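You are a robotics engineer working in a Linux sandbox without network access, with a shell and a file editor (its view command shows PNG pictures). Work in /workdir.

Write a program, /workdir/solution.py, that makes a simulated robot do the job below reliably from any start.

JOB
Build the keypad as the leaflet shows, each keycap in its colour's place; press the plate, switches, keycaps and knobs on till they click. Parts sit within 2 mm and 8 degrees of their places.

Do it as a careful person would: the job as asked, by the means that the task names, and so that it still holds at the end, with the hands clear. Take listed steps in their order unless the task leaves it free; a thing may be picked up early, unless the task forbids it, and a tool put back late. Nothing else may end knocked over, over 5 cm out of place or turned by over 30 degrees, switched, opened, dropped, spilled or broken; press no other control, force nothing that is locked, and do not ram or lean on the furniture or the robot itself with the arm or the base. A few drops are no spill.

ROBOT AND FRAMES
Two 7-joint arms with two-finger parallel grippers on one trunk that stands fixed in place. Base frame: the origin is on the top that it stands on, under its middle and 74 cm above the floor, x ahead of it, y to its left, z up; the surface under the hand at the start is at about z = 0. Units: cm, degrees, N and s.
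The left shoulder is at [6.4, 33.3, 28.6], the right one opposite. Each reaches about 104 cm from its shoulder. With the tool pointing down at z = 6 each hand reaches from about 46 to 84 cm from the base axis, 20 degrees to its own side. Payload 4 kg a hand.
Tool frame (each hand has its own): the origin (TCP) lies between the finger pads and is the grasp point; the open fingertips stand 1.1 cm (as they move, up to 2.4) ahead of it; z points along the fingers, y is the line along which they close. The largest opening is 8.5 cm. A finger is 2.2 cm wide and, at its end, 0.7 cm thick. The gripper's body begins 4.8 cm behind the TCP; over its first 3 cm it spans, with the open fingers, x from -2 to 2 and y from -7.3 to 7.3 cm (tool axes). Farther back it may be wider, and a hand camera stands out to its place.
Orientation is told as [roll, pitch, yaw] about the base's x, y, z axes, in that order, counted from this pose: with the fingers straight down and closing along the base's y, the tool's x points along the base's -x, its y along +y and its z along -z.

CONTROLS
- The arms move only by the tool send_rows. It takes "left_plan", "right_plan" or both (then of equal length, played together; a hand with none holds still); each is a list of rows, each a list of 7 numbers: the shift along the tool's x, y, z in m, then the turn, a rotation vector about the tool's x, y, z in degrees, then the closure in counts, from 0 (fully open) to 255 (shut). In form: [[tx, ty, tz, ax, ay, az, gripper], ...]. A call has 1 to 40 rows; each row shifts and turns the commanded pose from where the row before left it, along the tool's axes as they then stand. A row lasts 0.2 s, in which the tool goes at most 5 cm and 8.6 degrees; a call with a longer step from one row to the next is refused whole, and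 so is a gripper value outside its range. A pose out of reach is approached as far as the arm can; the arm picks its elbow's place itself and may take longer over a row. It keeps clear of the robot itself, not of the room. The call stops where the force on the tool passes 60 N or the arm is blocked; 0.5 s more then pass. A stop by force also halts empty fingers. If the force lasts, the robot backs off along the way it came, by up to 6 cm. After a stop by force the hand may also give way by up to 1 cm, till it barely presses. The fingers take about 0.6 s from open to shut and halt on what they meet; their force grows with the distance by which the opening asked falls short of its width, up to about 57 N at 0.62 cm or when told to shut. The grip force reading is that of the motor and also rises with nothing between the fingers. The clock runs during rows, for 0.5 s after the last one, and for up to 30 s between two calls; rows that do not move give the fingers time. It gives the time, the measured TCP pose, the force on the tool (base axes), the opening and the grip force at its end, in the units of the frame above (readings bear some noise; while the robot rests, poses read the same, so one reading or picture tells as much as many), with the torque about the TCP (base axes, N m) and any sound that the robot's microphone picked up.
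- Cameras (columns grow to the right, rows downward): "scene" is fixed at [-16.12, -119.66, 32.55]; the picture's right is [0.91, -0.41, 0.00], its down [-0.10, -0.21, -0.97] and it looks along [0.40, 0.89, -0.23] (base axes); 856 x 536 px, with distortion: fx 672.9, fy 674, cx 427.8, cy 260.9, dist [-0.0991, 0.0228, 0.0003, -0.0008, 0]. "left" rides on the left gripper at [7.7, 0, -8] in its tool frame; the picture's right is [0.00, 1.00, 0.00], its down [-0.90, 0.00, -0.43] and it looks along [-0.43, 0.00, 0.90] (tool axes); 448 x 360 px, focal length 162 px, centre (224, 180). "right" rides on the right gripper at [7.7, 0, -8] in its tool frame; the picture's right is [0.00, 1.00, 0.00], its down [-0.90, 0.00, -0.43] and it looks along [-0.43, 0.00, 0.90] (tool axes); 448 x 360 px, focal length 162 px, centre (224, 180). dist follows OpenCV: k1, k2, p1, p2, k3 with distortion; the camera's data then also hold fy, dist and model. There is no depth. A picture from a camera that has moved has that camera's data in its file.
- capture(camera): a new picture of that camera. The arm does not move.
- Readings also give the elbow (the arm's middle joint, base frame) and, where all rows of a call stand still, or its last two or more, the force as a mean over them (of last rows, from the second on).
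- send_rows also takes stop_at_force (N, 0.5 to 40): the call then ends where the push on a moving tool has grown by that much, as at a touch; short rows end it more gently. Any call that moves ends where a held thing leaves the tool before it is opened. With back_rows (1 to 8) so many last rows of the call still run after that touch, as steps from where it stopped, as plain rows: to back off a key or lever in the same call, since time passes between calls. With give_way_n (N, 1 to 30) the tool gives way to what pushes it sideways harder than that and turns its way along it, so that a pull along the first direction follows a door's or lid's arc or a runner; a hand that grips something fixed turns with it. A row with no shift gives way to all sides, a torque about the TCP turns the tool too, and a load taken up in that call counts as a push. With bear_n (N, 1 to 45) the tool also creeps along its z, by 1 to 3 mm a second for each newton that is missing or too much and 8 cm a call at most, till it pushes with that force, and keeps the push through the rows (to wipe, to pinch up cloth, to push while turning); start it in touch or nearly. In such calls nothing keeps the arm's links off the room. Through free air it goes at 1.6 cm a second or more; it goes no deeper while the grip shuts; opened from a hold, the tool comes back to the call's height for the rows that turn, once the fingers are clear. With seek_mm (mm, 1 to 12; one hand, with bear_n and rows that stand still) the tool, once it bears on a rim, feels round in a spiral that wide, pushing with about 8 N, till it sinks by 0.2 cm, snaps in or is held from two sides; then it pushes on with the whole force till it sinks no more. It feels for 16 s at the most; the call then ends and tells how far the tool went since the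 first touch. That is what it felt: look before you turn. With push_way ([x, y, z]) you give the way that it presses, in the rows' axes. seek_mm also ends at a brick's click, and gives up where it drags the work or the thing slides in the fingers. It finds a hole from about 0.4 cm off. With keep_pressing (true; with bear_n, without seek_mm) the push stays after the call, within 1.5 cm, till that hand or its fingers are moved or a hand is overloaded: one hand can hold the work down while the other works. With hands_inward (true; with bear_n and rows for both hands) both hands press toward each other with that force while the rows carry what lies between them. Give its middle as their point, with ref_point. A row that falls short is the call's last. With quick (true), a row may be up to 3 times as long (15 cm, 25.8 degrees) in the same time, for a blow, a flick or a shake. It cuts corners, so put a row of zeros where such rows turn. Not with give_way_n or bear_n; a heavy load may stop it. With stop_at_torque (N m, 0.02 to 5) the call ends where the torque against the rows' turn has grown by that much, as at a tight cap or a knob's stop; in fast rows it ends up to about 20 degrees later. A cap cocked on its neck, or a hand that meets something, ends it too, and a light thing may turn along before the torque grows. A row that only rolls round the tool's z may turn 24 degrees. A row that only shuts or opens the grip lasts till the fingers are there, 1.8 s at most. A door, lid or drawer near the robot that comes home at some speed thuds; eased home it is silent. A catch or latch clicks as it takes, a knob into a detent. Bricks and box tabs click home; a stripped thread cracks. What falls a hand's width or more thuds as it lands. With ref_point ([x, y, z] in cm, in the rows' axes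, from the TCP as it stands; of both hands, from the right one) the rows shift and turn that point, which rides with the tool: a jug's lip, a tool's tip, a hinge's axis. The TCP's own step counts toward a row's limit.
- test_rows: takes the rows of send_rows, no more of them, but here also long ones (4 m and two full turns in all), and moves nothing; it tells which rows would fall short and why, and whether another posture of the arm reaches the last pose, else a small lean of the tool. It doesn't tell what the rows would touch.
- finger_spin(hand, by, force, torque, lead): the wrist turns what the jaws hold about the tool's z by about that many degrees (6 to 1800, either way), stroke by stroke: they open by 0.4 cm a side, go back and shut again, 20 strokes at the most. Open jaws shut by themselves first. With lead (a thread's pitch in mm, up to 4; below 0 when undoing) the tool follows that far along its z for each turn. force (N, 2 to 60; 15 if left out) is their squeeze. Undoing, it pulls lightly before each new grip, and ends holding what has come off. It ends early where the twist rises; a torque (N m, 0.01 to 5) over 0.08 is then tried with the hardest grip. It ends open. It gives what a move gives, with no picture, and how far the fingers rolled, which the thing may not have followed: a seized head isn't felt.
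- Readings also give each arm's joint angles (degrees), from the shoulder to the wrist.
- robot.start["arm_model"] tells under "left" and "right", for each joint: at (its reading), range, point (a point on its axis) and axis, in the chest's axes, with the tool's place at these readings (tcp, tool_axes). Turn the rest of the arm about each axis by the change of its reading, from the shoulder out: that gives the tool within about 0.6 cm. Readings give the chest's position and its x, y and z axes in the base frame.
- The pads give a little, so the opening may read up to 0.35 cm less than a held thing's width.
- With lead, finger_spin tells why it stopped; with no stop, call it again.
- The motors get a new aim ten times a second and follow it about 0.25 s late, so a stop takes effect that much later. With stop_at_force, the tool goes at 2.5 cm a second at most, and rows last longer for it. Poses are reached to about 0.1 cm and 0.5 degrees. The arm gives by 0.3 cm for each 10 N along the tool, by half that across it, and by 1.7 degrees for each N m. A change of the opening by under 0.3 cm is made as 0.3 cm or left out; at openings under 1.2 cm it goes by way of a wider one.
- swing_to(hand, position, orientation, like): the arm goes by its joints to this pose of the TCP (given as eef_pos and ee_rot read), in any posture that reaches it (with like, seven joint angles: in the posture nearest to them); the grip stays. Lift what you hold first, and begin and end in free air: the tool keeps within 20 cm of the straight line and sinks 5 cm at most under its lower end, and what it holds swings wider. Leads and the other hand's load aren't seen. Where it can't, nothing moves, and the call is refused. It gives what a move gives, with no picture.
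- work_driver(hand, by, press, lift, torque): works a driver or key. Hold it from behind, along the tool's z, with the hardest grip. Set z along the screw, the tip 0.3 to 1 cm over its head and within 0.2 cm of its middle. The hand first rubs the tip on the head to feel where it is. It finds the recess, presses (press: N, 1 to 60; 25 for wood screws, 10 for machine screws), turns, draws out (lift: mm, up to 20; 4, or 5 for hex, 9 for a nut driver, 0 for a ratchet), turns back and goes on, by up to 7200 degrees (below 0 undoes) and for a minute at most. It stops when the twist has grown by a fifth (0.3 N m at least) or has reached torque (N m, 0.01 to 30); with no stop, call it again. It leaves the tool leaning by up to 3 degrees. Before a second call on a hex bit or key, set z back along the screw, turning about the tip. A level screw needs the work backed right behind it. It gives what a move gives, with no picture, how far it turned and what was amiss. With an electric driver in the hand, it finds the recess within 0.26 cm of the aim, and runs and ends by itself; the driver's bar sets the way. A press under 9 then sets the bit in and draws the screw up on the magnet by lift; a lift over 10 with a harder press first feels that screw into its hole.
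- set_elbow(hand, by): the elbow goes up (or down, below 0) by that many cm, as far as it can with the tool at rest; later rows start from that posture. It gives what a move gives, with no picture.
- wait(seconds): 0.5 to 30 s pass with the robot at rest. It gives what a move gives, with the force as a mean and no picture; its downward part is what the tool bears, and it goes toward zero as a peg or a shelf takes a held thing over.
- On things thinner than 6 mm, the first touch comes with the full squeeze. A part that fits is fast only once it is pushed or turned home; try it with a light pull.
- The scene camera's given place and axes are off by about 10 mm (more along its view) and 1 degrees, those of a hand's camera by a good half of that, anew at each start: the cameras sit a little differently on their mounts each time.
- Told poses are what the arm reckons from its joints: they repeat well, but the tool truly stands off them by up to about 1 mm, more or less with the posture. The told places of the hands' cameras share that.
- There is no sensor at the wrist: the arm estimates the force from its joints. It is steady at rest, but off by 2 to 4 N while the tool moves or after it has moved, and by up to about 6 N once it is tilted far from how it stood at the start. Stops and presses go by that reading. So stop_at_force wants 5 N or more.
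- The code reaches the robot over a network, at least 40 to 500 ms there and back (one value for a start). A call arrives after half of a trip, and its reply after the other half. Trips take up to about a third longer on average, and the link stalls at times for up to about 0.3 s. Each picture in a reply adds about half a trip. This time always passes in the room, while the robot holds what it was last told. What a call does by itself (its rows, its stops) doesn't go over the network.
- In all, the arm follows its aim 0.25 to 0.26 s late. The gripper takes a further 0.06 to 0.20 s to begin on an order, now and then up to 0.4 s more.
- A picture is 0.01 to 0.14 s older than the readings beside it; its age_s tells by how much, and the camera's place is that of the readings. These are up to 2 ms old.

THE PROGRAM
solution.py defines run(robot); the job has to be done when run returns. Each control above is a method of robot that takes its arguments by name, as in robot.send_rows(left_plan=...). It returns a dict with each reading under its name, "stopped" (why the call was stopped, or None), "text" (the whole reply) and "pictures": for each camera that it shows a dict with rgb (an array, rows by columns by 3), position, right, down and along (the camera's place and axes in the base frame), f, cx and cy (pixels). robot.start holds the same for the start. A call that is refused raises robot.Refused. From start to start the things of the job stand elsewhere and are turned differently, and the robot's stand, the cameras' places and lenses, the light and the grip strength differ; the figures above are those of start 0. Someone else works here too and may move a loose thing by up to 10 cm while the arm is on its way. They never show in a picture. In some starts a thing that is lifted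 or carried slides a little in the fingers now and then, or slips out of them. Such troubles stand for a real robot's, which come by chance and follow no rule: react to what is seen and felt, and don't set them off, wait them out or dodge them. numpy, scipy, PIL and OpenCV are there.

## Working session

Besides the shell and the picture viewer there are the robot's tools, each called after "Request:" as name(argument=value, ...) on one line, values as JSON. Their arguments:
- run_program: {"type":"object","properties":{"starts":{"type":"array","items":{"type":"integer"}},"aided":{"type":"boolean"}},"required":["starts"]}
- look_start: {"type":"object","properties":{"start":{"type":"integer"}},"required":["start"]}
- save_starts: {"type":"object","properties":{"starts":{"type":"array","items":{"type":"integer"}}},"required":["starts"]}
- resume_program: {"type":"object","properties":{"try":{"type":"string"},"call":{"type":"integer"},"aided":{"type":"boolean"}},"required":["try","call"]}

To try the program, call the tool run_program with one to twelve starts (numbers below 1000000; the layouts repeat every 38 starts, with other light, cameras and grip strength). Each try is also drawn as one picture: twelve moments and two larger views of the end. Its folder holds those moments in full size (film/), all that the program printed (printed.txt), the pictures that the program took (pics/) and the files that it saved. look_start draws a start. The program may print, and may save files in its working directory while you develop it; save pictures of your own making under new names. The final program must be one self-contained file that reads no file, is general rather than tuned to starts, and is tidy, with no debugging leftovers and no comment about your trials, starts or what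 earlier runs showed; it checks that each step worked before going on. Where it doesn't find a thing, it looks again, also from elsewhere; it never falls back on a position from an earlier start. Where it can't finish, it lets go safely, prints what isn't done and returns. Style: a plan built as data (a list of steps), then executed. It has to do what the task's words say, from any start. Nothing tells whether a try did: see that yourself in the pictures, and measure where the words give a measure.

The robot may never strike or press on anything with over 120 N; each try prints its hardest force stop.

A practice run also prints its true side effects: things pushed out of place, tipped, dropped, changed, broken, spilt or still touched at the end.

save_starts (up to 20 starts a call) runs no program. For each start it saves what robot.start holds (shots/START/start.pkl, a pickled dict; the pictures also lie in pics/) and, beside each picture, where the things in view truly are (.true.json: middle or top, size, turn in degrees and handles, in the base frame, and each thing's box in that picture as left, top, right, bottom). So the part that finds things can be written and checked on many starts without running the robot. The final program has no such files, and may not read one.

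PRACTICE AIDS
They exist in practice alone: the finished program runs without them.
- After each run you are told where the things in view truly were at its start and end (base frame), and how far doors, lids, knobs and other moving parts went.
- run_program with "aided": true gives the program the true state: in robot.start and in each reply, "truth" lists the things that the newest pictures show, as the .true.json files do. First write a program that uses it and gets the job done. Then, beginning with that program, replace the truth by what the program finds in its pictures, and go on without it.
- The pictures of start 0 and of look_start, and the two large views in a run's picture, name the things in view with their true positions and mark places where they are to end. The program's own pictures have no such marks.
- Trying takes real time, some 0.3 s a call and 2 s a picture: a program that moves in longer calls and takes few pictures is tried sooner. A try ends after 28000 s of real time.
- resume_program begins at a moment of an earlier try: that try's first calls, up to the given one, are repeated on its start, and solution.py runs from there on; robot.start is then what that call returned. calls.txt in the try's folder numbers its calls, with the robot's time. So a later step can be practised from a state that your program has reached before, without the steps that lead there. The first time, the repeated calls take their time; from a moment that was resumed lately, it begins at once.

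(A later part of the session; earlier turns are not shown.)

Request:
run_program(starts=[76,77,78,79,80,81,82,83,84,92,99,103], aided=true)

```text
start 76: the program ran to its end; ended at 1594 s after 748 calls; force stops 0; side effects: none; picture: runs/039_start76/film.png
truly, at the start (base frame, cm): keypad circuit board middle [31.3, -30.4, 3.5], turned -90.0 degrees; switch plate middle [31.3, -55.6, 2.5], turned -90.0 degrees; key switch middle [22.6, -8.4, 0.9], turned 20.0 degrees; key switch middle [18.9, -29.4, 1.9], turned -61.0 degrees; key switch middle [33.1, -15.6, 1.9], turned 161.0 degrees; key switch middle [12.5, -9.3, 0.7], turned -163.0 degrees; key switch middle [26.3, -18.1, 1.9], turned -70.0 degrees; key switch middle [13.1, -16.8, 0.7], turned 43.0 degrees; square keycap middle [16.5, -49.7, 1.6], turned -68.0 degrees; square keycap middle [14.2, -68.0, 0.9], turned 16.0 degrees; square keycap middle [27.2, -66.4, 1.6], turned -36.0 degrees; square keycap middle [28.3, -41.0, 1.6], turned 159.0 degrees; square keycap middle [16.6, -45.6, 1.6], turned 161.0 degrees; square keycap middle [16.7, -73.8, 1.6], turned 13.0 degrees; encoder knob middle [32.2, -9.3, 0.9], turned 77.0 degrees; encoder knob middle [23.9, -76.8, 1.0], turned -179.0 degrees
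truly, at the end (base frame, cm): keypad circuit board middle [21.6, -43.1, 3.5], turned -90.0 degrees; switch plate middle [21.6, -43.1, 2.6], turned -90.0 degrees; key switch middle [21.6, -46.3, 3.0], turned -89.0 degrees; key switch middle [21.6, -48.4, 3.0], turned -180.0 degrees; square keycap middle [21.6, -37.9, 4.1], turned -179.0 degrees; square keycap middle [21.6, -40.0, 4.1], turned -1.0 degrees; square keycap middle [21.6, -42.1, 4.1], turned 0.0 degrees; square keycap middle [21.6, -44.2, 4.1], turned 0.0 degrees; square keycap middle [21.6, -46.3, 4.1], turned 90.0 degrees; square keycap middle [21.6, -48.4, 4.1], turned 90.0 degrees; encoder knob middle [21.6, -34.9, 4.4], turned 85.0 degrees; encoder knob middle [21.7, -51.3, 4.4], turned 126.0 degrees; address label middle [19.8, -85.5, 7.5], turned -90.0 degrees; label feeder middle [24.6, -85.5, 3.8], turned -90.0 degrees; badge tin middle [27.0, -3.0, 0.9], turned -100.0 degrees; dice pack middle [19.0, -3.0, 0.9], turned -86.0 degrees
the keypad is built
calls 739 shots 113 sim 1594 cpu 221 real 2439

start 77: the program ran to its end; ended at 1825 s after 809 calls; force stops 0; side effects: none; picture: runs/039_start77/film.png
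truly, at the start (base frame, cm): keypad circuit board middle [31.3, -30.4, 3.5], turned -90.0 degrees; switch plate middle [31.3, -55.6, 2.5], turned -90.0 degrees; key switch middle [26.6, -40.0, 1.9], turned 83.0 degrees; key switch middle [14.3, -35.8, 0.7], turned -132.0 degrees; key switch middle [12.0, -48.8, 0.8], turned -80.0 degrees; key switch middle [29.7, -8.9, 0.7], turned 177.0 degrees; key switch middle [16.6, -33.9, 1.9], turned 6.0 degrees; key switch middle [16.4, -9.7, 0.9], turned -60.0 degrees; square keycap middle [27.8, -48.6, 1.6], turned -93.0 degrees; square keycap middle [23.1, -76.9, 0.6], turned -92.0 degrees; square keycap middle [28.7, -70.0, 1.6], turned 139.0 degrees; square keycap middle [35.1, -78.3, 0.6], turned -117.0 degrees; square keycap middle [13.5, -57.0, 0.6], turned -119.0 degrees; square keycap middle [29.7, -76.8, 0.6], turned -80.0 degrees; encoder knob middle [33.1, -9.9, 1.0], turned -1.0 degrees; encoder knob middle [21.0, -73.5, 1.9], turned -176.0 degrees
truly, at the end (base frame, cm): keypad circuit board middle [21.7, -43.1, 3.5], turned -90.0 degrees; switch plate middle [21.7, -43.1, 2.6], turned -90.0 degrees; key switch middle [21.7, -42.0, 3.0], turned 0.0 degrees; key switch middle [21.7, -48.3, 3.0], turned -180.0 degrees; key switch middle [21.7, -44.1, 3.0], turned 0.0 degrees; key switch middle [21.7, -46.2, 3.0], turned -180.0 degrees; key switch middle [21.7, -39.9, 3.0], turned 90.0 degrees; key switch middle [21.7, -37.8, 3.0], turned 90.0 degrees; square keycap middle [21.7, -37.8, 4.1], turned 1.0 degrees; square keycap middle [21.7, -39.9, 4.1], turned 0.0 degrees; square keycap middle [21.7, -42.0, 4.1], turned 0.0 degrees; square keycap middle [21.7, -44.1, 4.1], turned 89.0 degrees; square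 keycap middle [21.7, -46.2, 4.1], turned -90.0 degrees; square keycap middle [21.7, -48.3, 4.1], turned 90.0 degrees; encoder knob middle [21.6, -51.3, 4.4], turned 79.0 degrees; encoder knob middle [21.7, -34.9, 4.4], turned -51.0 degrees
the keypad is built
calls 805 shots 123 sim 1825 cpu 270 real 2577

start 78: the program ran to its end; ended at 1726 s after 828 calls; force stops 0; side effects: none; picture: runs/039_start78/film.png
truly, at the start (base frame, cm): keypad circuit board middle [31.3, -30.4, 3.5], turned -90.0 degrees; switch plate middle [31.3, -55.6, 2.5], turned -90.0 degrees; key switch middle [18.3, -9.4, 0.7], turned -78.0 degrees; key switch middle [17.8, -15.2, 1.9], turned -129.0 degrees; key switch middle [23.0, -17.1, 1.8], turned 164.0 degrees; key switch middle [34.6, -14.5, 1.9], turned -144.0 degrees; key switch middle [38.0, -21.2, 0.8], turned 19.0 degrees; key switch middle [15.1, -31.8, 0.7], turned 124.0 degrees; square keycap middle [28.2, -40.1, 1.6], turned 89.0 degrees; square keycap middle [28.0, -65.6, 1.6], turned -175.0 degrees; square keycap middle [31.9, -77.5, 0.6], turned 91.0 degrees; square keycap middle [16.7, -47.4, 1.6], turned 122.0 degrees; square keycap middle [27.1, -57.8, 1.6], turned 159.0 degrees; square keycap middle [16.4, -68.9, 1.6], turned -109.0 degrees; encoder knob middle [25.3, -11.5, 1.9], turned 34.0 degrees; encoder knob middle [15.0, -53.0, 1.0], turned 91.0 degrees
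truly, at the end (base frame, cm): keypad circuit board middle [21.7, -43.1, 3.5], turned -90.0 degrees; switch plate middle [21.7, -43.1, 2.6], turned -90.0 degrees; key switch middle [21.7, -44.2, 3.0], turned 90.0 degrees; key switch middle [21.7, -46.3, 3.0], turned -90.0 degrees; key switch middle [21.7, -48.4, 3.0], turned -90.0 degrees; square keycap middle [21.7, -37.9, 4.1], turned 90.0 degrees; square keycap middle [21.7, -40.0, 4.1], turned -179.0 degrees; square keycap middle [21.7, -42.1, 4.1], turned -90.0 degrees; square keycap middle [21.7, -44.2, 4.1], turned 0.0 degrees; square keycap middle [21.7, -46.3, 4.1], turned -179.0 degrees; square keycap middle [21.7, -48.4, 4.1], turned -90.0 degrees; encoder knob middle [21.7, -34.9, 4.4], turned 41.0 degrees; encoder knob middle [21.7, -51.3, 4.4], turned -169.0 degrees; address label middle [19.8, -85.5, 7.5], turned -90.0 degrees; label feeder middle [24.6, -85.5, 3.8], turned -90.0 degrees; badge tin middle [27.0, -3.0, 0.9], turned -100.0 degrees
switch at -3.2: the switch isn't where it should be
the keypad is built
calls 822 shots 125 sim 1726 cpu 279 real 2518

start 79: the program ran to its end; ended at 1653 s after 715 calls; force stops 0; side effects: none; picture: runs/039_start79/film.png
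truly, at the start (base frame, cm): keypad circuit board middle [31.3, -30.4, 3.5], turned -90.0 degrees; switch plate middle [31.3, -55.6, 2.5], turned -90.0 degrees; key switch middle [16.6, -26.5, 1.9], turned -96.0 degrees; key switch middle [16.7, -8.1, 0.9], turned 81.0 degrees; key switch middle [37.6, -10.8, 0.7], turned -140.0 degrees; key switch middle [23.0, -9.6, 0.9], turned 158.0 degrees; key switch middle [26.2, -29.0, 1.9], turned -18.0 degrees; key switch middle [17.3, -44.6, 1.9], turned 4.0 degrees; square keycap middle [13.2, -56.0, 0.6], turned -67.0 degrees; square keycap middle [17.0, -48.3, 1.6], turned 111.0 degrees; square keycap middle [23.6, -76.9, 0.6], turned 165.0 degrees; square keycap middle [17.2, -76.0, 1.0], turned 68.0 degrees; square keycap middle [27.3, -45.0, 1.6], turned 171.0 degrees; square keycap middle [28.6, -40.5, 1.6], turned -85.0 degrees; encoder knob middle [20.8, -24.2, 1.9], turned 59.0 degrees; encoder knob middle [20.6, -63.5, 1.9], turned 153.0 degrees
truly, at the end (base frame, cm): keypad circuit board middle [21.6, -43.1, 3.5], turned -90.0 degrees; switch plate middle [21.6, -43.1, 2.6], turned -90.0 degrees; key switch middle [21.6, -42.0, 3.0], turned 0.0 degrees; key switch middle [21.6, -37.8, 3.0], turned -90.0 degrees; key switch middle [21.6, -48.3, 3.0], turned -180.0 degrees; key switch middle [21.6, -39.9, 3.0], turned 0.0 degrees; key switch middle [21.6, -44.1, 3.0], turned 90.0 degrees; key switch middle [21.6, -46.2, 3.0], turned -90.0 degrees; square keycap middle [21.6, -37.8, 4.1], turned 1.0 degrees; square keycap middle [21.6, -39.9, 4.1], turned 0.0 degrees; square keycap middle [21.6, -42.0, 4.1], turned 1.0 degrees; square keycap middle [21.6, -44.1, 4.1], turned 179.0 degrees; square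 keycap middle [21.6, -46.2, 4.1], turned 180.0 degrees; square keycap middle [21.6, -48.3, 4.1], turned -90.0 degrees; encoder knob middle [21.6, -34.9, 4.4], turned 15.0 degrees; encoder knob middle [21.6, -51.3, 4.4], turned -121.0 degrees
the keypad is built
calls 708 shots 111 sim 1653 cpu 215 real 2400

start 80: the program ran to its end; ended at 1999 s after 887 calls; force stops 0; side effects: none; picture: runs/039_start80/film.png
truly, at the start (base frame, cm): keypad circuit board middle [31.3, -30.4, 3.5], turned -90.0 degrees; switch plate middle [31.3, -55.6, 2.5], turned -90.0 degrees; key switch middle [21.3, -26.7, 1.9], turned 129.0 degrees; key switch middle [21.1, -8.5, 0.9], turned -163.0 degrees; key switch middle [17.2, -19.9, 1.9], turned -101.0 degrees; key switch middle [30.1, -8.1, 0.9], turned -10.0 degrees; key switch middle [26.4, -40.6, 1.9], turned 125.0 degrees; key switch middle [14.4, -32.8, 0.7], turned 144.0 degrees; square keycap middle [15.2, -47.6, 1.0], turned 1.0 degrees; square keycap middle [27.1, -76.7, 0.6], turned 130.0 degrees; square keycap middle [15.3, -74.9, 1.0], turned -164.0 degrees; square keycap middle [26.4, -51.0, 1.6], turned 151.0 degrees; square keycap middle [26.3, -34.0, 1.6], turned 76.0 degrees; square keycap middle [24.5, -66.5, 1.6], turned -69.0 degrees; encoder knob middle [34.9, -14.1, 1.9], turned -170.0 degrees; encoder knob middle [20.1, -56.7, 1.9], turned 171.0 degrees
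truly, at the end (base frame, cm): keypad circuit board middle [21.8, -43.0, 3.5], turned -90.0 degrees; switch plate middle [21.7, -43.0, 2.6], turned -90.0 degrees; key switch middle [21.7, -44.0, 3.0], turned -90.0 degrees; key switch middle [21.7, -41.9, 3.0], turned 0.0 degrees; key switch middle [21.7, -39.8, 3.0], turned 180.0 degrees; key switch middle [21.7, -46.1, 3.0], turned -180.0 degrees; key switch middle [21.7, -48.2, 3.0], turned 0.0 degrees; square keycap middle [21.7, -37.7, 4.1], turned -90.0 degrees; square keycap middle [21.7, -39.8, 4.1], turned -90.0 degrees; square keycap middle [21.7, -41.9, 4.1], turned 90.0 degrees; square keycap middle [21.7, -44.0, 4.1], turned 90.0 degrees; square keycap middle [21.7, -46.1, 4.1], turned 0.0 degrees; square keycap middle [21.7, -48.2, 4.1], turned 0.0 degrees; encoder knob middle [21.8, -34.8, 4.4], turned -135.0 degrees; encoder knob middle [21.7, -51.2, 4.4], turned -175.0 degrees; address label middle [19.8, -85.5, 7.5], turned -90.0 degrees
plate: it slips out of the fingers
switch at +5.2: it slips out of the fingers
blue keycap at -1.1: no hand gets at the keycap
the keypad is built
calls 880 shots 155 sim 1999 cpu 371 real 2853

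start 81: the program ran to its end; ended at 1566 s after 719 calls; force stops 0; side effects: none; picture: runs/039_start81/film.png
truly, at the start (base frame, cm): keypad circuit board middle [31.3, -30.4, 3.5], turned -90.0 degrees; switch plate middle [31.3, -55.6, 2.5], turned -90.0 degrees; key switch middle [37.4, -15.0, 0.7], turned -90.0 degrees; key switch middle [28.7, -15.4, 1.9], turned 61.0 degrees; key switch middle [26.3, -22.0, 1.9], turned 72.0 degrees; key switch middle [28.4, -9.3, 0.9], turned -113.0 degrees; key switch middle [26.9, -42.0, 1.9], turned 94.0 degrees; key switch middle [10.2, -25.3, 0.8], turned -166.0 degrees; square keycap middle [16.8, -68.3, 1.6], turned -60.0 degrees; square keycap middle [27.1, -77.0, 0.6], turned 147.0 degrees; square keycap middle [18.6, -74.7, 1.6], turned 64.0 degrees; square keycap middle [25.2, -69.8, 1.6], turned -91.0 degrees; square keycap middle [27.2, -54.4, 1.6], turned 71.0 degrees; square keycap middle [27.1, -33.9, 1.6], turned 151.0 degrees; encoder knob middle [14.7, -40.4, 1.2], turned -122.0 degrees; encoder knob middle [33.0, -76.3, 0.9], turned 74.0 degrees
truly, at the end (base frame, cm): keypad circuit board middle [21.7, -43.1, 3.5], turned -90.0 degrees; switch plate middle [21.7, -43.0, 2.6], turned -90.0 degrees; key switch middle [21.7, -37.8, 3.0], turned 90.0 degrees; square keycap middle [21.7, -37.8, 4.1], turned -1.0 degrees; square keycap middle [21.7, -39.9, 4.1], turned 1.0 degrees; square keycap middle [21.7, -42.0, 4.1], turned -179.0 degrees; square keycap middle [21.7, -44.1, 4.1], turned -90.0 degrees; square keycap middle [21.7, -46.2, 4.1], turned 0.0 degrees; square keycap middle [21.7, -48.3, 4.1], turned 90.0 degrees; encoder knob middle [21.7, -34.9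, 4.4], turned -40.0 degrees; encoder knob middle [21.7, -51.3, 4.4], turned -101.0 degrees; address label middle [19.8, -85.5, 7.5], turned -90.0 degrees; label feeder middle [24.6, -85.5, 3.8], turned -90.0 degrees; badge tin middle [27.0, -3.0, 0.9], turned -100.0 degrees; dice pack middle [19.0, -3.0, 0.9], turned -86.0 degrees; keypad case middle [21.7, -43.0, 1.9], turned -90.0 degrees
the keypad is built
calls 716 shots 112 sim 1566 cpu 232 real 2362

start 82: the program ran to its end; ended at 1840 s after 831 calls; force stops 0; side effects: none; picture: runs/039_start82/film.png
truly, at the start (base frame, cm): keypad circuit board middle [31.3, -30.4, 3.5], turned -90.0 degrees; switch plate middle [31.3, -55.6, 2.5], turned -90.0 degrees; key switch middle [26.5, -8.6, 0.9], turned -33.0 degrees; key switch middle [22.5, -26.6, 1.9], turned -148.0 degrees; key switch middle [37.4, -18.0, 0.7], turned -41.0 degrees; key switch middle [19.0, -16.7, 2.5], turned 11.0 degrees; key switch middle [29.8, -11.3, 1.9], turned -173.0 degrees; key switch middle [14.0, -35.6, 0.7], turned -170.0 degrees; square keycap middle [30.3, -38.8, 1.6], turned 133.0 degrees; square keycap middle [33.0, -76.9, 0.6], turned 85.0 degrees; square keycap middle [26.8, -44.7, 1.6], turned 65.0 degrees; square keycap middle [25.5, -62.9, 1.6], turned -19.0 degrees; square keycap middle [31.9, -73.0, 1.6], turned 75.0 degrees; encoder knob middle [24.0, -13.1, 1.9], turned -157.0 degrees; encoder knob middle [28.5, -77.0, 0.9], turned 82.0 degrees; keypad leaflet middle [45.5, -43.4, 13.3], turned -92.0 degrees
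truly, at the end (base frame, cm): keypad circuit board middle [21.6, -43.1, 3.5], turned -90.0 degrees; switch plate middle [21.6, -43.1, 2.6], turned -90.0 degrees; key switch middle [21.6, -44.1, 3.0], turned 90.0 degrees; key switch middle [21.6, -42.0, 3.0], turned -90.0 degrees; key switch middle [21.6, -46.2, 3.0], turned -90.0 degrees; key switch middle [21.6, -39.9, 3.0], turned 0.0 degrees; key switch middle [21.6, -37.8, 3.0], turned 180.0 degrees; key switch middle [21.6, -48.3, 3.0], turned -90.0 degrees; square keycap middle [21.6, -37.8, 4.1], turned -180.0 degrees; square keycap middle [21.6, -39.9, 4.1], turned -89.0 degrees; square keycap middle [21.6, -42.0, 4.1], turned -91.0 degrees; square keycap middle [21.6, -44.1, 4.1], turned 0.0 degrees; square keycap middle [21.6, -46.2, 4.1], turned 90.0 degrees; square keycap middle [21.6, -48.3, 4.1], turned 90.0 degrees; encoder knob middle [21.6, -34.9, 4.4], turned -158.0 degrees; encoder knob middle [21.6, -51.3, 4.4], turned -85.0 degrees
switch at +5.2: the switch isn't where it should be
the keypad is built
calls 825 shots 151 sim 1840 cpu 238 real 2560

start 83: the program ran to its end; ended at 1292 s after 621 calls; force stops 0; side effects: none; picture: runs/039_start83/film.png
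truly, at the start (base frame, cm): keypad circuit board middle [31.3, -30.4, 3.5], turned -90.0 degrees; switch plate middle [31.3, -55.6, 2.5], turned -90.0 degrees; key switch middle [34.0, -9.4, 0.9], turned -18.0 degrees; key switch middle [25.9, -26.0, 1.9], turned 53.0 degrees; key switch middle [16.8, -44.5, 1.9], turned 77.0 degrees; key switch middle [28.1, -15.5, 1.9], turned -141.0 degrees; key switch middle [27.2, -11.7, 1.9], turned -149.0 degrees; key switch middle [12.0, -49.0, 0.7], turned 60.0 degrees; square keycap middle [28.7, -74.7, 1.6], turned 41.0 degrees; square keycap middle [27.6, -60.3, 1.6], turned 147.0 degrees; square keycap middle [32.8, -72.8, 1.6], turned -29.0 degrees; square keycap middle [28.5, -69.2, 1.6], turned -97.0 degrees; square keycap middle [24.0, -73.4, 1.6], turned 160.0 degrees; square keycap middle [18.4, -71.2, 1.6], turned 27.0 degrees; encoder knob middle [20.2, -13.5, 1.9], turned 84.0 degrees; encoder knob middle [36.1, -66.9, 0.9], turned 18.0 degrees
truly, at the end (base frame, cm): keypad circuit board middle [21.6, -42.9, 3.5], turned -90.0 degrees; switch plate middle [21.6, -42.9, 2.6], turned -90.0 degrees; key switch middle [21.7, -37.7, 3.0], turned 180.0 degrees; key switch middle [21.6, -44.0, 3.0], turned 0.0 degrees; key switch middle [21.6, -46.1, 3.0], turned 0.0 degrees; key switch middle [21.7, -41.9, 3.0], turned -90.0 degrees; key switch middle [21.7, -39.8, 3.0], turned -90.0 degrees; key switch middle [21.6, -48.2, 3.0], turned 90.0 degrees; square keycap middle [21.7, -37.7, 4.1], turned 180.0 degrees; square keycap middle [21.7, -39.8, 4.1], turned 90.0 degrees; square keycap middle [21.7, -41.9, 4.1], turned 1.0 degrees; square keycap middle [21.6, -44.0, 4.1], turned -89.0 degrees; square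 keycap middle [21.6, -46.1, 4.1], turned 0.0 degrees; square keycap middle [21.6, -48.2, 4.1], turned 0.0 degrees; encoder knob middle [21.7, -34.7, 4.4], turned 26.0 degrees; encoder knob middle [21.6, -51.1, 4.4], turned -109.0 degrees
the keypad is built
calls 617 shots 99 sim 1292 cpu 166 real 1964

start 84: the program ran to its end; ended at 2269 s after 950 calls; force stops 0; side effects: none; picture: runs/039_start84/film.png
truly, at the start (base frame, cm): keypad circuit board middle [31.3, -30.4, 3.5], turned -90.0 degrees; switch plate middle [31.3, -55.6, 2.5], turned -90.0 degrees; key switch middle [36.1, -20.2, 0.8], turned -2.0 degrees; key switch middle [22.5, -22.3, 1.9], turned -105.0 degrees; key switch middle [13.8, -43.7, 0.7], turned 110.0 degrees; key switch middle [18.2, -8.3, 0.8], turned 83.0 degrees; key switch middle [13.2, -22.1, 0.7], turned -68.0 degrees; key switch middle [13.9, -50.1, 0.7], turned -157.0 degrees; square keycap middle [27.8, -74.5, 1.6], turned -71.0 degrees; square keycap middle [28.5, -38.7, 1.6], turned -26.0 degrees; square keycap middle [24.1, -76.3, 0.9], turned -167.0 degrees; square keycap middle [35.9, -74.2, 1.0], turned 93.0 degrees; square keycap middle [34.6, -77.9, 0.6], turned 7.0 degrees; square keycap middle [24.7, -64.3, 1.6], turned 88.0 degrees; encoder knob middle [31.9, -9.6, 0.9], turned -11.0 degrees; encoder knob middle [17.8, -67.9, 1.9], turned 138.0 degrees
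truly, at the end (base frame, cm): keypad circuit board middle [21.7, -43.1, 3.5], turned -90.0 degrees; switch plate middle [21.7, -43.1, 2.6], turned -90.0 degrees; key switch middle [21.7, -44.1, 3.0], turned 90.0 degrees; key switch middle [21.7, -39.9, 3.0], turned 180.0 degrees; key switch middle [21.7, -46.2, 3.0], turned 0.0 degrees; key switch middle [21.7, -42.0, 3.0], turned 90.0 degrees; key switch middle [21.7, -48.3, 3.0], turned 180.0 degrees; square keycap middle [21.7, -37.8, 4.1], turned 89.0 degrees; square keycap middle [21.7, -39.9, 4.1], turned 0.0 degrees; square keycap middle [21.7, -42.0, 4.1], turned 90.0 degrees; square keycap middle [21.7, -44.1, 4.1], turned 180.0 degrees; square keycap middle [21.7, -46.2, 4.1], turned -179.0 degrees; square keycap middle [21.7, -48.3, 4.1], turned 90.0 degrees; encoder knob middle [21.7, -34.9, 4.4], turned 7.0 degrees; encoder knob middle [21.7, -51.3, 4.4], turned -135.0 degrees; address label middle [19.8, -85.5, 7.5], turned -90.0 degrees
switch at +3.2: it slips out of the fingers
the keypad is built
calls 941 shots 151 sim 2269 cpu 342 real 3104

start 92: the program ran to its end; ended at 1719 s after 829 calls; force stops 0; side effects: none; picture: runs/039_start92/film.png
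truly, at the start (base frame, cm): keypad circuit board middle [31.3, -30.4, 3.5], turned -90.0 degrees; switch plate middle [31.3, -55.6, 2.5], turned -90.0 degrees; key switch middle [25.1, -11.9, 1.9], turned -79.0 degrees; key switch middle [14.1, -36.5, 0.8], turned 166.0 degrees; key switch middle [28.9, -14.5, 1.9], turned -140.0 degrees; key switch middle [19.6, -7.7, 0.7], turned -23.0 degrees; key switch middle [26.5, -34.6, 1.9], turned -91.0 degrees; key switch middle [15.1, -15.8, 0.9], turned 177.0 degrees; square keycap middle [32.7, -78.1, 0.6], turned 107.0 degrees; square keycap middle [27.8, -57.2, 1.6], turned -171.0 degrees; square keycap middle [23.7, -73.0, 1.6], turned -33.0 degrees; square keycap middle [13.3, -58.7, 0.6], turned -100.0 degrees; square keycap middle [18.1, -65.3, 1.6], turned -107.0 degrees; square keycap middle [27.2, -76.9, 0.6], turned 9.0 degrees; encoder knob middle [33.4, -12.2, 1.9], turned 16.0 degrees; encoder knob middle [14.8, -72.1, 1.0], turned -91.0 degrees
truly, at the end (base frame, cm): keypad circuit board middle [21.7, -43.1, 3.5], turned -90.0 degrees; switch plate middle [21.7, -43.1, 2.6], turned -90.0 degrees; key switch middle [21.7, -48.3, 3.0], turned 90.0 degrees; key switch middle [21.7, -39.9, 3.0], turned -180.0 degrees; key switch middle [21.7, -46.2, 3.0], turned -90.0 degrees; key switch middle [21.7, -44.1, 3.0], turned -180.0 degrees; key switch middle [21.7, -42.0, 3.0], turned -90.0 degrees; square keycap middle [21.7, -37.8, 4.1], turned -90.0 degrees; square keycap middle [21.7, -39.9, 4.1], turned -90.0 degrees; square keycap middle [21.7, -42.0, 4.1], turned 180.0 degrees; square keycap middle [21.7, -44.1, 4.1], turned -89.0 degrees; square keycap middle [21.7, -46.2, 4.1], turned 91.0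 degrees; square keycap middle [21.7, -48.3, 4.1], turned -180.0 degrees; encoder knob middle [21.6, -34.9, 4.4], turned 46.0 degrees; encoder knob middle [21.7, -51.3, 4.4], turned 6.0 degrees; address label middle [19.8, -85.5, 7.5], turned -90.0 degrees
the keypad is built
calls 824 shots 126 sim 1719 cpu 263 real 2513

start 99: the program ran to its end; ended at 1781 s after 738 calls; force stops 0; side effects: none; picture: runs/039_start99/film.png
truly, at the start (base frame, cm): keypad circuit board middle [31.3, -30.4, 3.5], turned -90.0 degrees; switch plate middle [31.3, -55.6, 2.5], turned -90.0 degrees; key switch middle [36.2, -14.9, 0.9], turned 157.0 degrees; key switch middle [26.2, -48.5, 1.9], turned -94.0 degrees; key switch middle [18.5, -56.5, 1.9], turned 3.0 degrees; key switch middle [26.9, -35.7, 1.9], turned 100.0 degrees; key switch middle [15.0, -9.1, 0.9], turned -117.0 degrees; key switch middle [16.5, -40.2, 1.9], turned -114.0 degrees; square keycap middle [30.3, -34.4, 1.6], turned 55.0 degrees; square keycap middle [20.9, -74.7, 1.6], turned -12.0 degrees; square keycap middle [34.4, -74.3, 1.6], turned 78.0 degrees; square keycap middle [36.3, -69.9, 0.6], turned 113.0 degrees; square keycap middle [23.3, -68.6, 1.6], turned 36.0 degrees; square keycap middle [14.9, -74.6, 0.6], turned -173.0 degrees; encoder knob middle [16.4, -20.8, 1.9], turned -47.0 degrees; encoder knob middle [29.2, -72.4, 1.9], turned -110.0 degrees
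truly, at the end (base frame, cm): keypad circuit board middle [21.8, -43.0, 3.5], turned -90.0 degrees; switch plate middle [21.8, -43.0, 2.6], turned -90.0 degrees; key switch middle [21.8, -48.3, 3.0], turned 0.0 degrees; key switch middle [21.8, -44.1, 3.0], turned -180.0 degrees; key switch middle [21.8, -46.2, 3.0], turned 0.0 degrees; key switch middle [21.8, -39.9, 3.0], turned 90.0 degrees; key switch middle [21.8, -37.8, 3.0], turned -90.0 degrees; key switch middle [21.8, -42.0, 3.0], turned -180.0 degrees; square keycap middle [21.8, -37.8, 4.1], turned 0.0 degrees; square keycap middle [21.8, -39.9, 4.1], turned -180.0 degrees; square keycap middle [21.8, -42.0, 4.1], turned 89.0 degrees; square keycap middle [21.8, -44.1, 4.1], turned -179.0 degrees; square keycap middle [21.8, -46.2, 4.1], turned 90.0 degrees; square keycap middle [21.8, -48.3, 4.1], turned -90.0 degrees; encoder knob middle [21.8, -34.8, 4.4], turned -108.0 degrees; encoder knob middle [21.8, -51.2, 4.4], turned -17.0 degrees
switch at +3.2: it slips out of the fingers
the keypad is built
calls 734 shots 116 sim 1781 cpu 225 real 2584

start 103: the program ran to its end; ended at 1373 s after 692 calls; force stops 0; side effects: none; picture: runs/039_start103/film.png
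truly, at the start (base frame, cm): keypad circuit board middle [31.3, -30.4, 3.5], turned -90.0 degrees; switch plate middle [31.3, -55.6, 2.5], turned -90.0 degrees; key switch middle [15.0, -26.3, 0.9], turned 89.0 degrees; key switch middle [19.3, -8.5, 0.9], turned 80.0 degrees; key switch middle [16.9, -20.3, 1.7], turned 162.0 degrees; key switch middle [22.8, -8.4, 0.9], turned 11.0 degrees; key switch middle [24.2, -12.2, 1.9], turned 67.0 degrees; key switch middle [26.6, -42.2, 1.9], turned 108.0 degrees; square keycap middle [33.9, -72.0, 1.6], turned -111.0 degrees; square keycap middle [15.6, -78.1, 0.6], turned -8.0 degrees; square keycap middle [20.0, -69.6, 1.6], turned 167.0 degrees; square keycap middle [25.6, -65.9, 1.6], turned 27.0 degrees; square keycap middle [27.3, -56.6, 1.6], turned 115.0 degrees; square keycap middle [17.9, -61.7, 1.6], turned -94.0 degrees; encoder knob middle [29.7, -12.4, 1.9], turned 97.0 degrees; encoder knob middle [20.7, -76.1, 0.9], turned -34.0 degrees
truly, at the end (base frame, cm): keypad circuit board middle [21.7, -43.1, 3.5], turned -90.0 degrees; switch plate middle [21.7, -43.1, 2.6], turned -90.0 degrees; key switch middle [21.7, -48.3, 3.0], turned 90.0 degrees; square keycap middle [21.7, -37.8, 4.1], turned 90.0 degrees; square keycap middle [21.7, -39.9, 4.1], turned 89.0 degrees; square keycap middle [21.7, -42.0, 4.1], turned -180.0 degrees; square keycap middle [21.7, -44.1, 4.1], turned -90.0 degrees; square keycap middle [21.7, -46.2, 4.1], turned -180.0 degrees; square keycap middle [21.7, -48.3, 4.1], turned 0.0 degrees; encoder knob middle [21.7, -34.9, 4.4], turned 109.0 degrees; encoder knob middle [21.7, -51.3, 4.4], turned 144.0 degrees; address label middle [19.8, -85.5, 7.5], turned -90.0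 degrees; lead plug middle [16.4, 13.6, 0.7], turned -90.0 degrees; lead plug middle [16.4, 20.8, 0.7], turned -90.0 degrees; label feeder middle [24.6, -85.5, 3.8], turned -90.0 degrees; badge tin middle [27.0, -3.0, 0.9], turned -100.0 degrees
plate: it slips out of the fingers
blue keycap at -1.1: the keycap doesn't go in
the keypad is built
calls 690 shots 111 sim 1373 cpu 197 real 2181
```

```bash
cd /workdir; ls; ls runs 2>/dev/null | tail -30
```

```text
__pycache__
crops.py
d2.py
dev.py
e1.py
e2.py
e3.py
ed.py
endview.py
kin0.py
lg
lgs
mk.sh
mkcal.py
pics
py
runs
shots
solution.py
src
start0
t1.py
t10.py
t11.py
t12.py
t13.py
t14.py
t15.py
t16.py
t17.py
t18.py
t19.py
t2.py
t20.py
t21.py
t22.py
t23.py
t24.py
t25.py
t26.py
t3.py
t30.py
t31.py
t32.py
t33.py
t34.py
t35.py
t36.py
t37.py
t38.py
t39.py
t4.py
t40.py
t41.py
t42.py
t43.py
t44.py
t45.py
t46.py
t47.py
t48.py
t49.py
t5.py
t50.py
t51.py
t52.py
t53.py
t54.py
t55.py
t56.py
t57.py
t58.py
t59.py
t6.py
t60.py
t61.py
t62.py
t63.py
t64.py
t65.py
t66.py
t67.py
t68.py
t69.py
t7.py
t70.py
t71.py
t72.py
t73.py
t74.py
t75.py
t76.py
t77.py
t78.py
t8.py
t9.py
tab.py
tab2.py
tipview.py
tmp
unused.py
v1.py
v2.py
v3.py
037_start89
037_start90
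037_start91
037_start93
037_start95
037_start96
038_start100
038_start101
038_start102
038_start103
038_start104
038_start105
038_start106
038_start109
038_start91
038_start94
038_start97
038_start98
039_start103
039_start76
039_start77
039_start78
039_start79
039_start80
039_start81
039_start82
039_start83
039_start84
039_start92
039_start99
```

```bash
cd /workdir; cat runs/039_start80/printed.txt | cut -c1-200 | head -40; echo ------; cat runs/039_start103/printed.txt | cut -c1-200 | head -40; cat lgs
```

```text
plate: it slips out of the fingers
switch at +5.2: it slips out of the fingers
blue keycap at -1.1: no hand gets at the keycap
the keypad is built
calls 880 shots 155 sim 1999 cpu 371 real 2853
------
plate: it slips out of the fingers
blue keycap at -1.1: the keycap doesn't go in
the keypad is built
calls 690 shots 111 sim 1373 cpu 197 real 2181
#!/bin/bash
# ./lgs run 'step text' lines [width]
awk -v p="=========== $2" -v m=$3 'index($0,p){f=1} f{print; if(++n>m) exit}' runs/*$1/log.txt | grep -v "the force on the tool changed\|let_go\|aim_at_seat\|inspect inspect\|fit = " | sed 's/TRUE //; s/  */ /g; s/\[ /[/g' | cut -c1-${4:-170}
```

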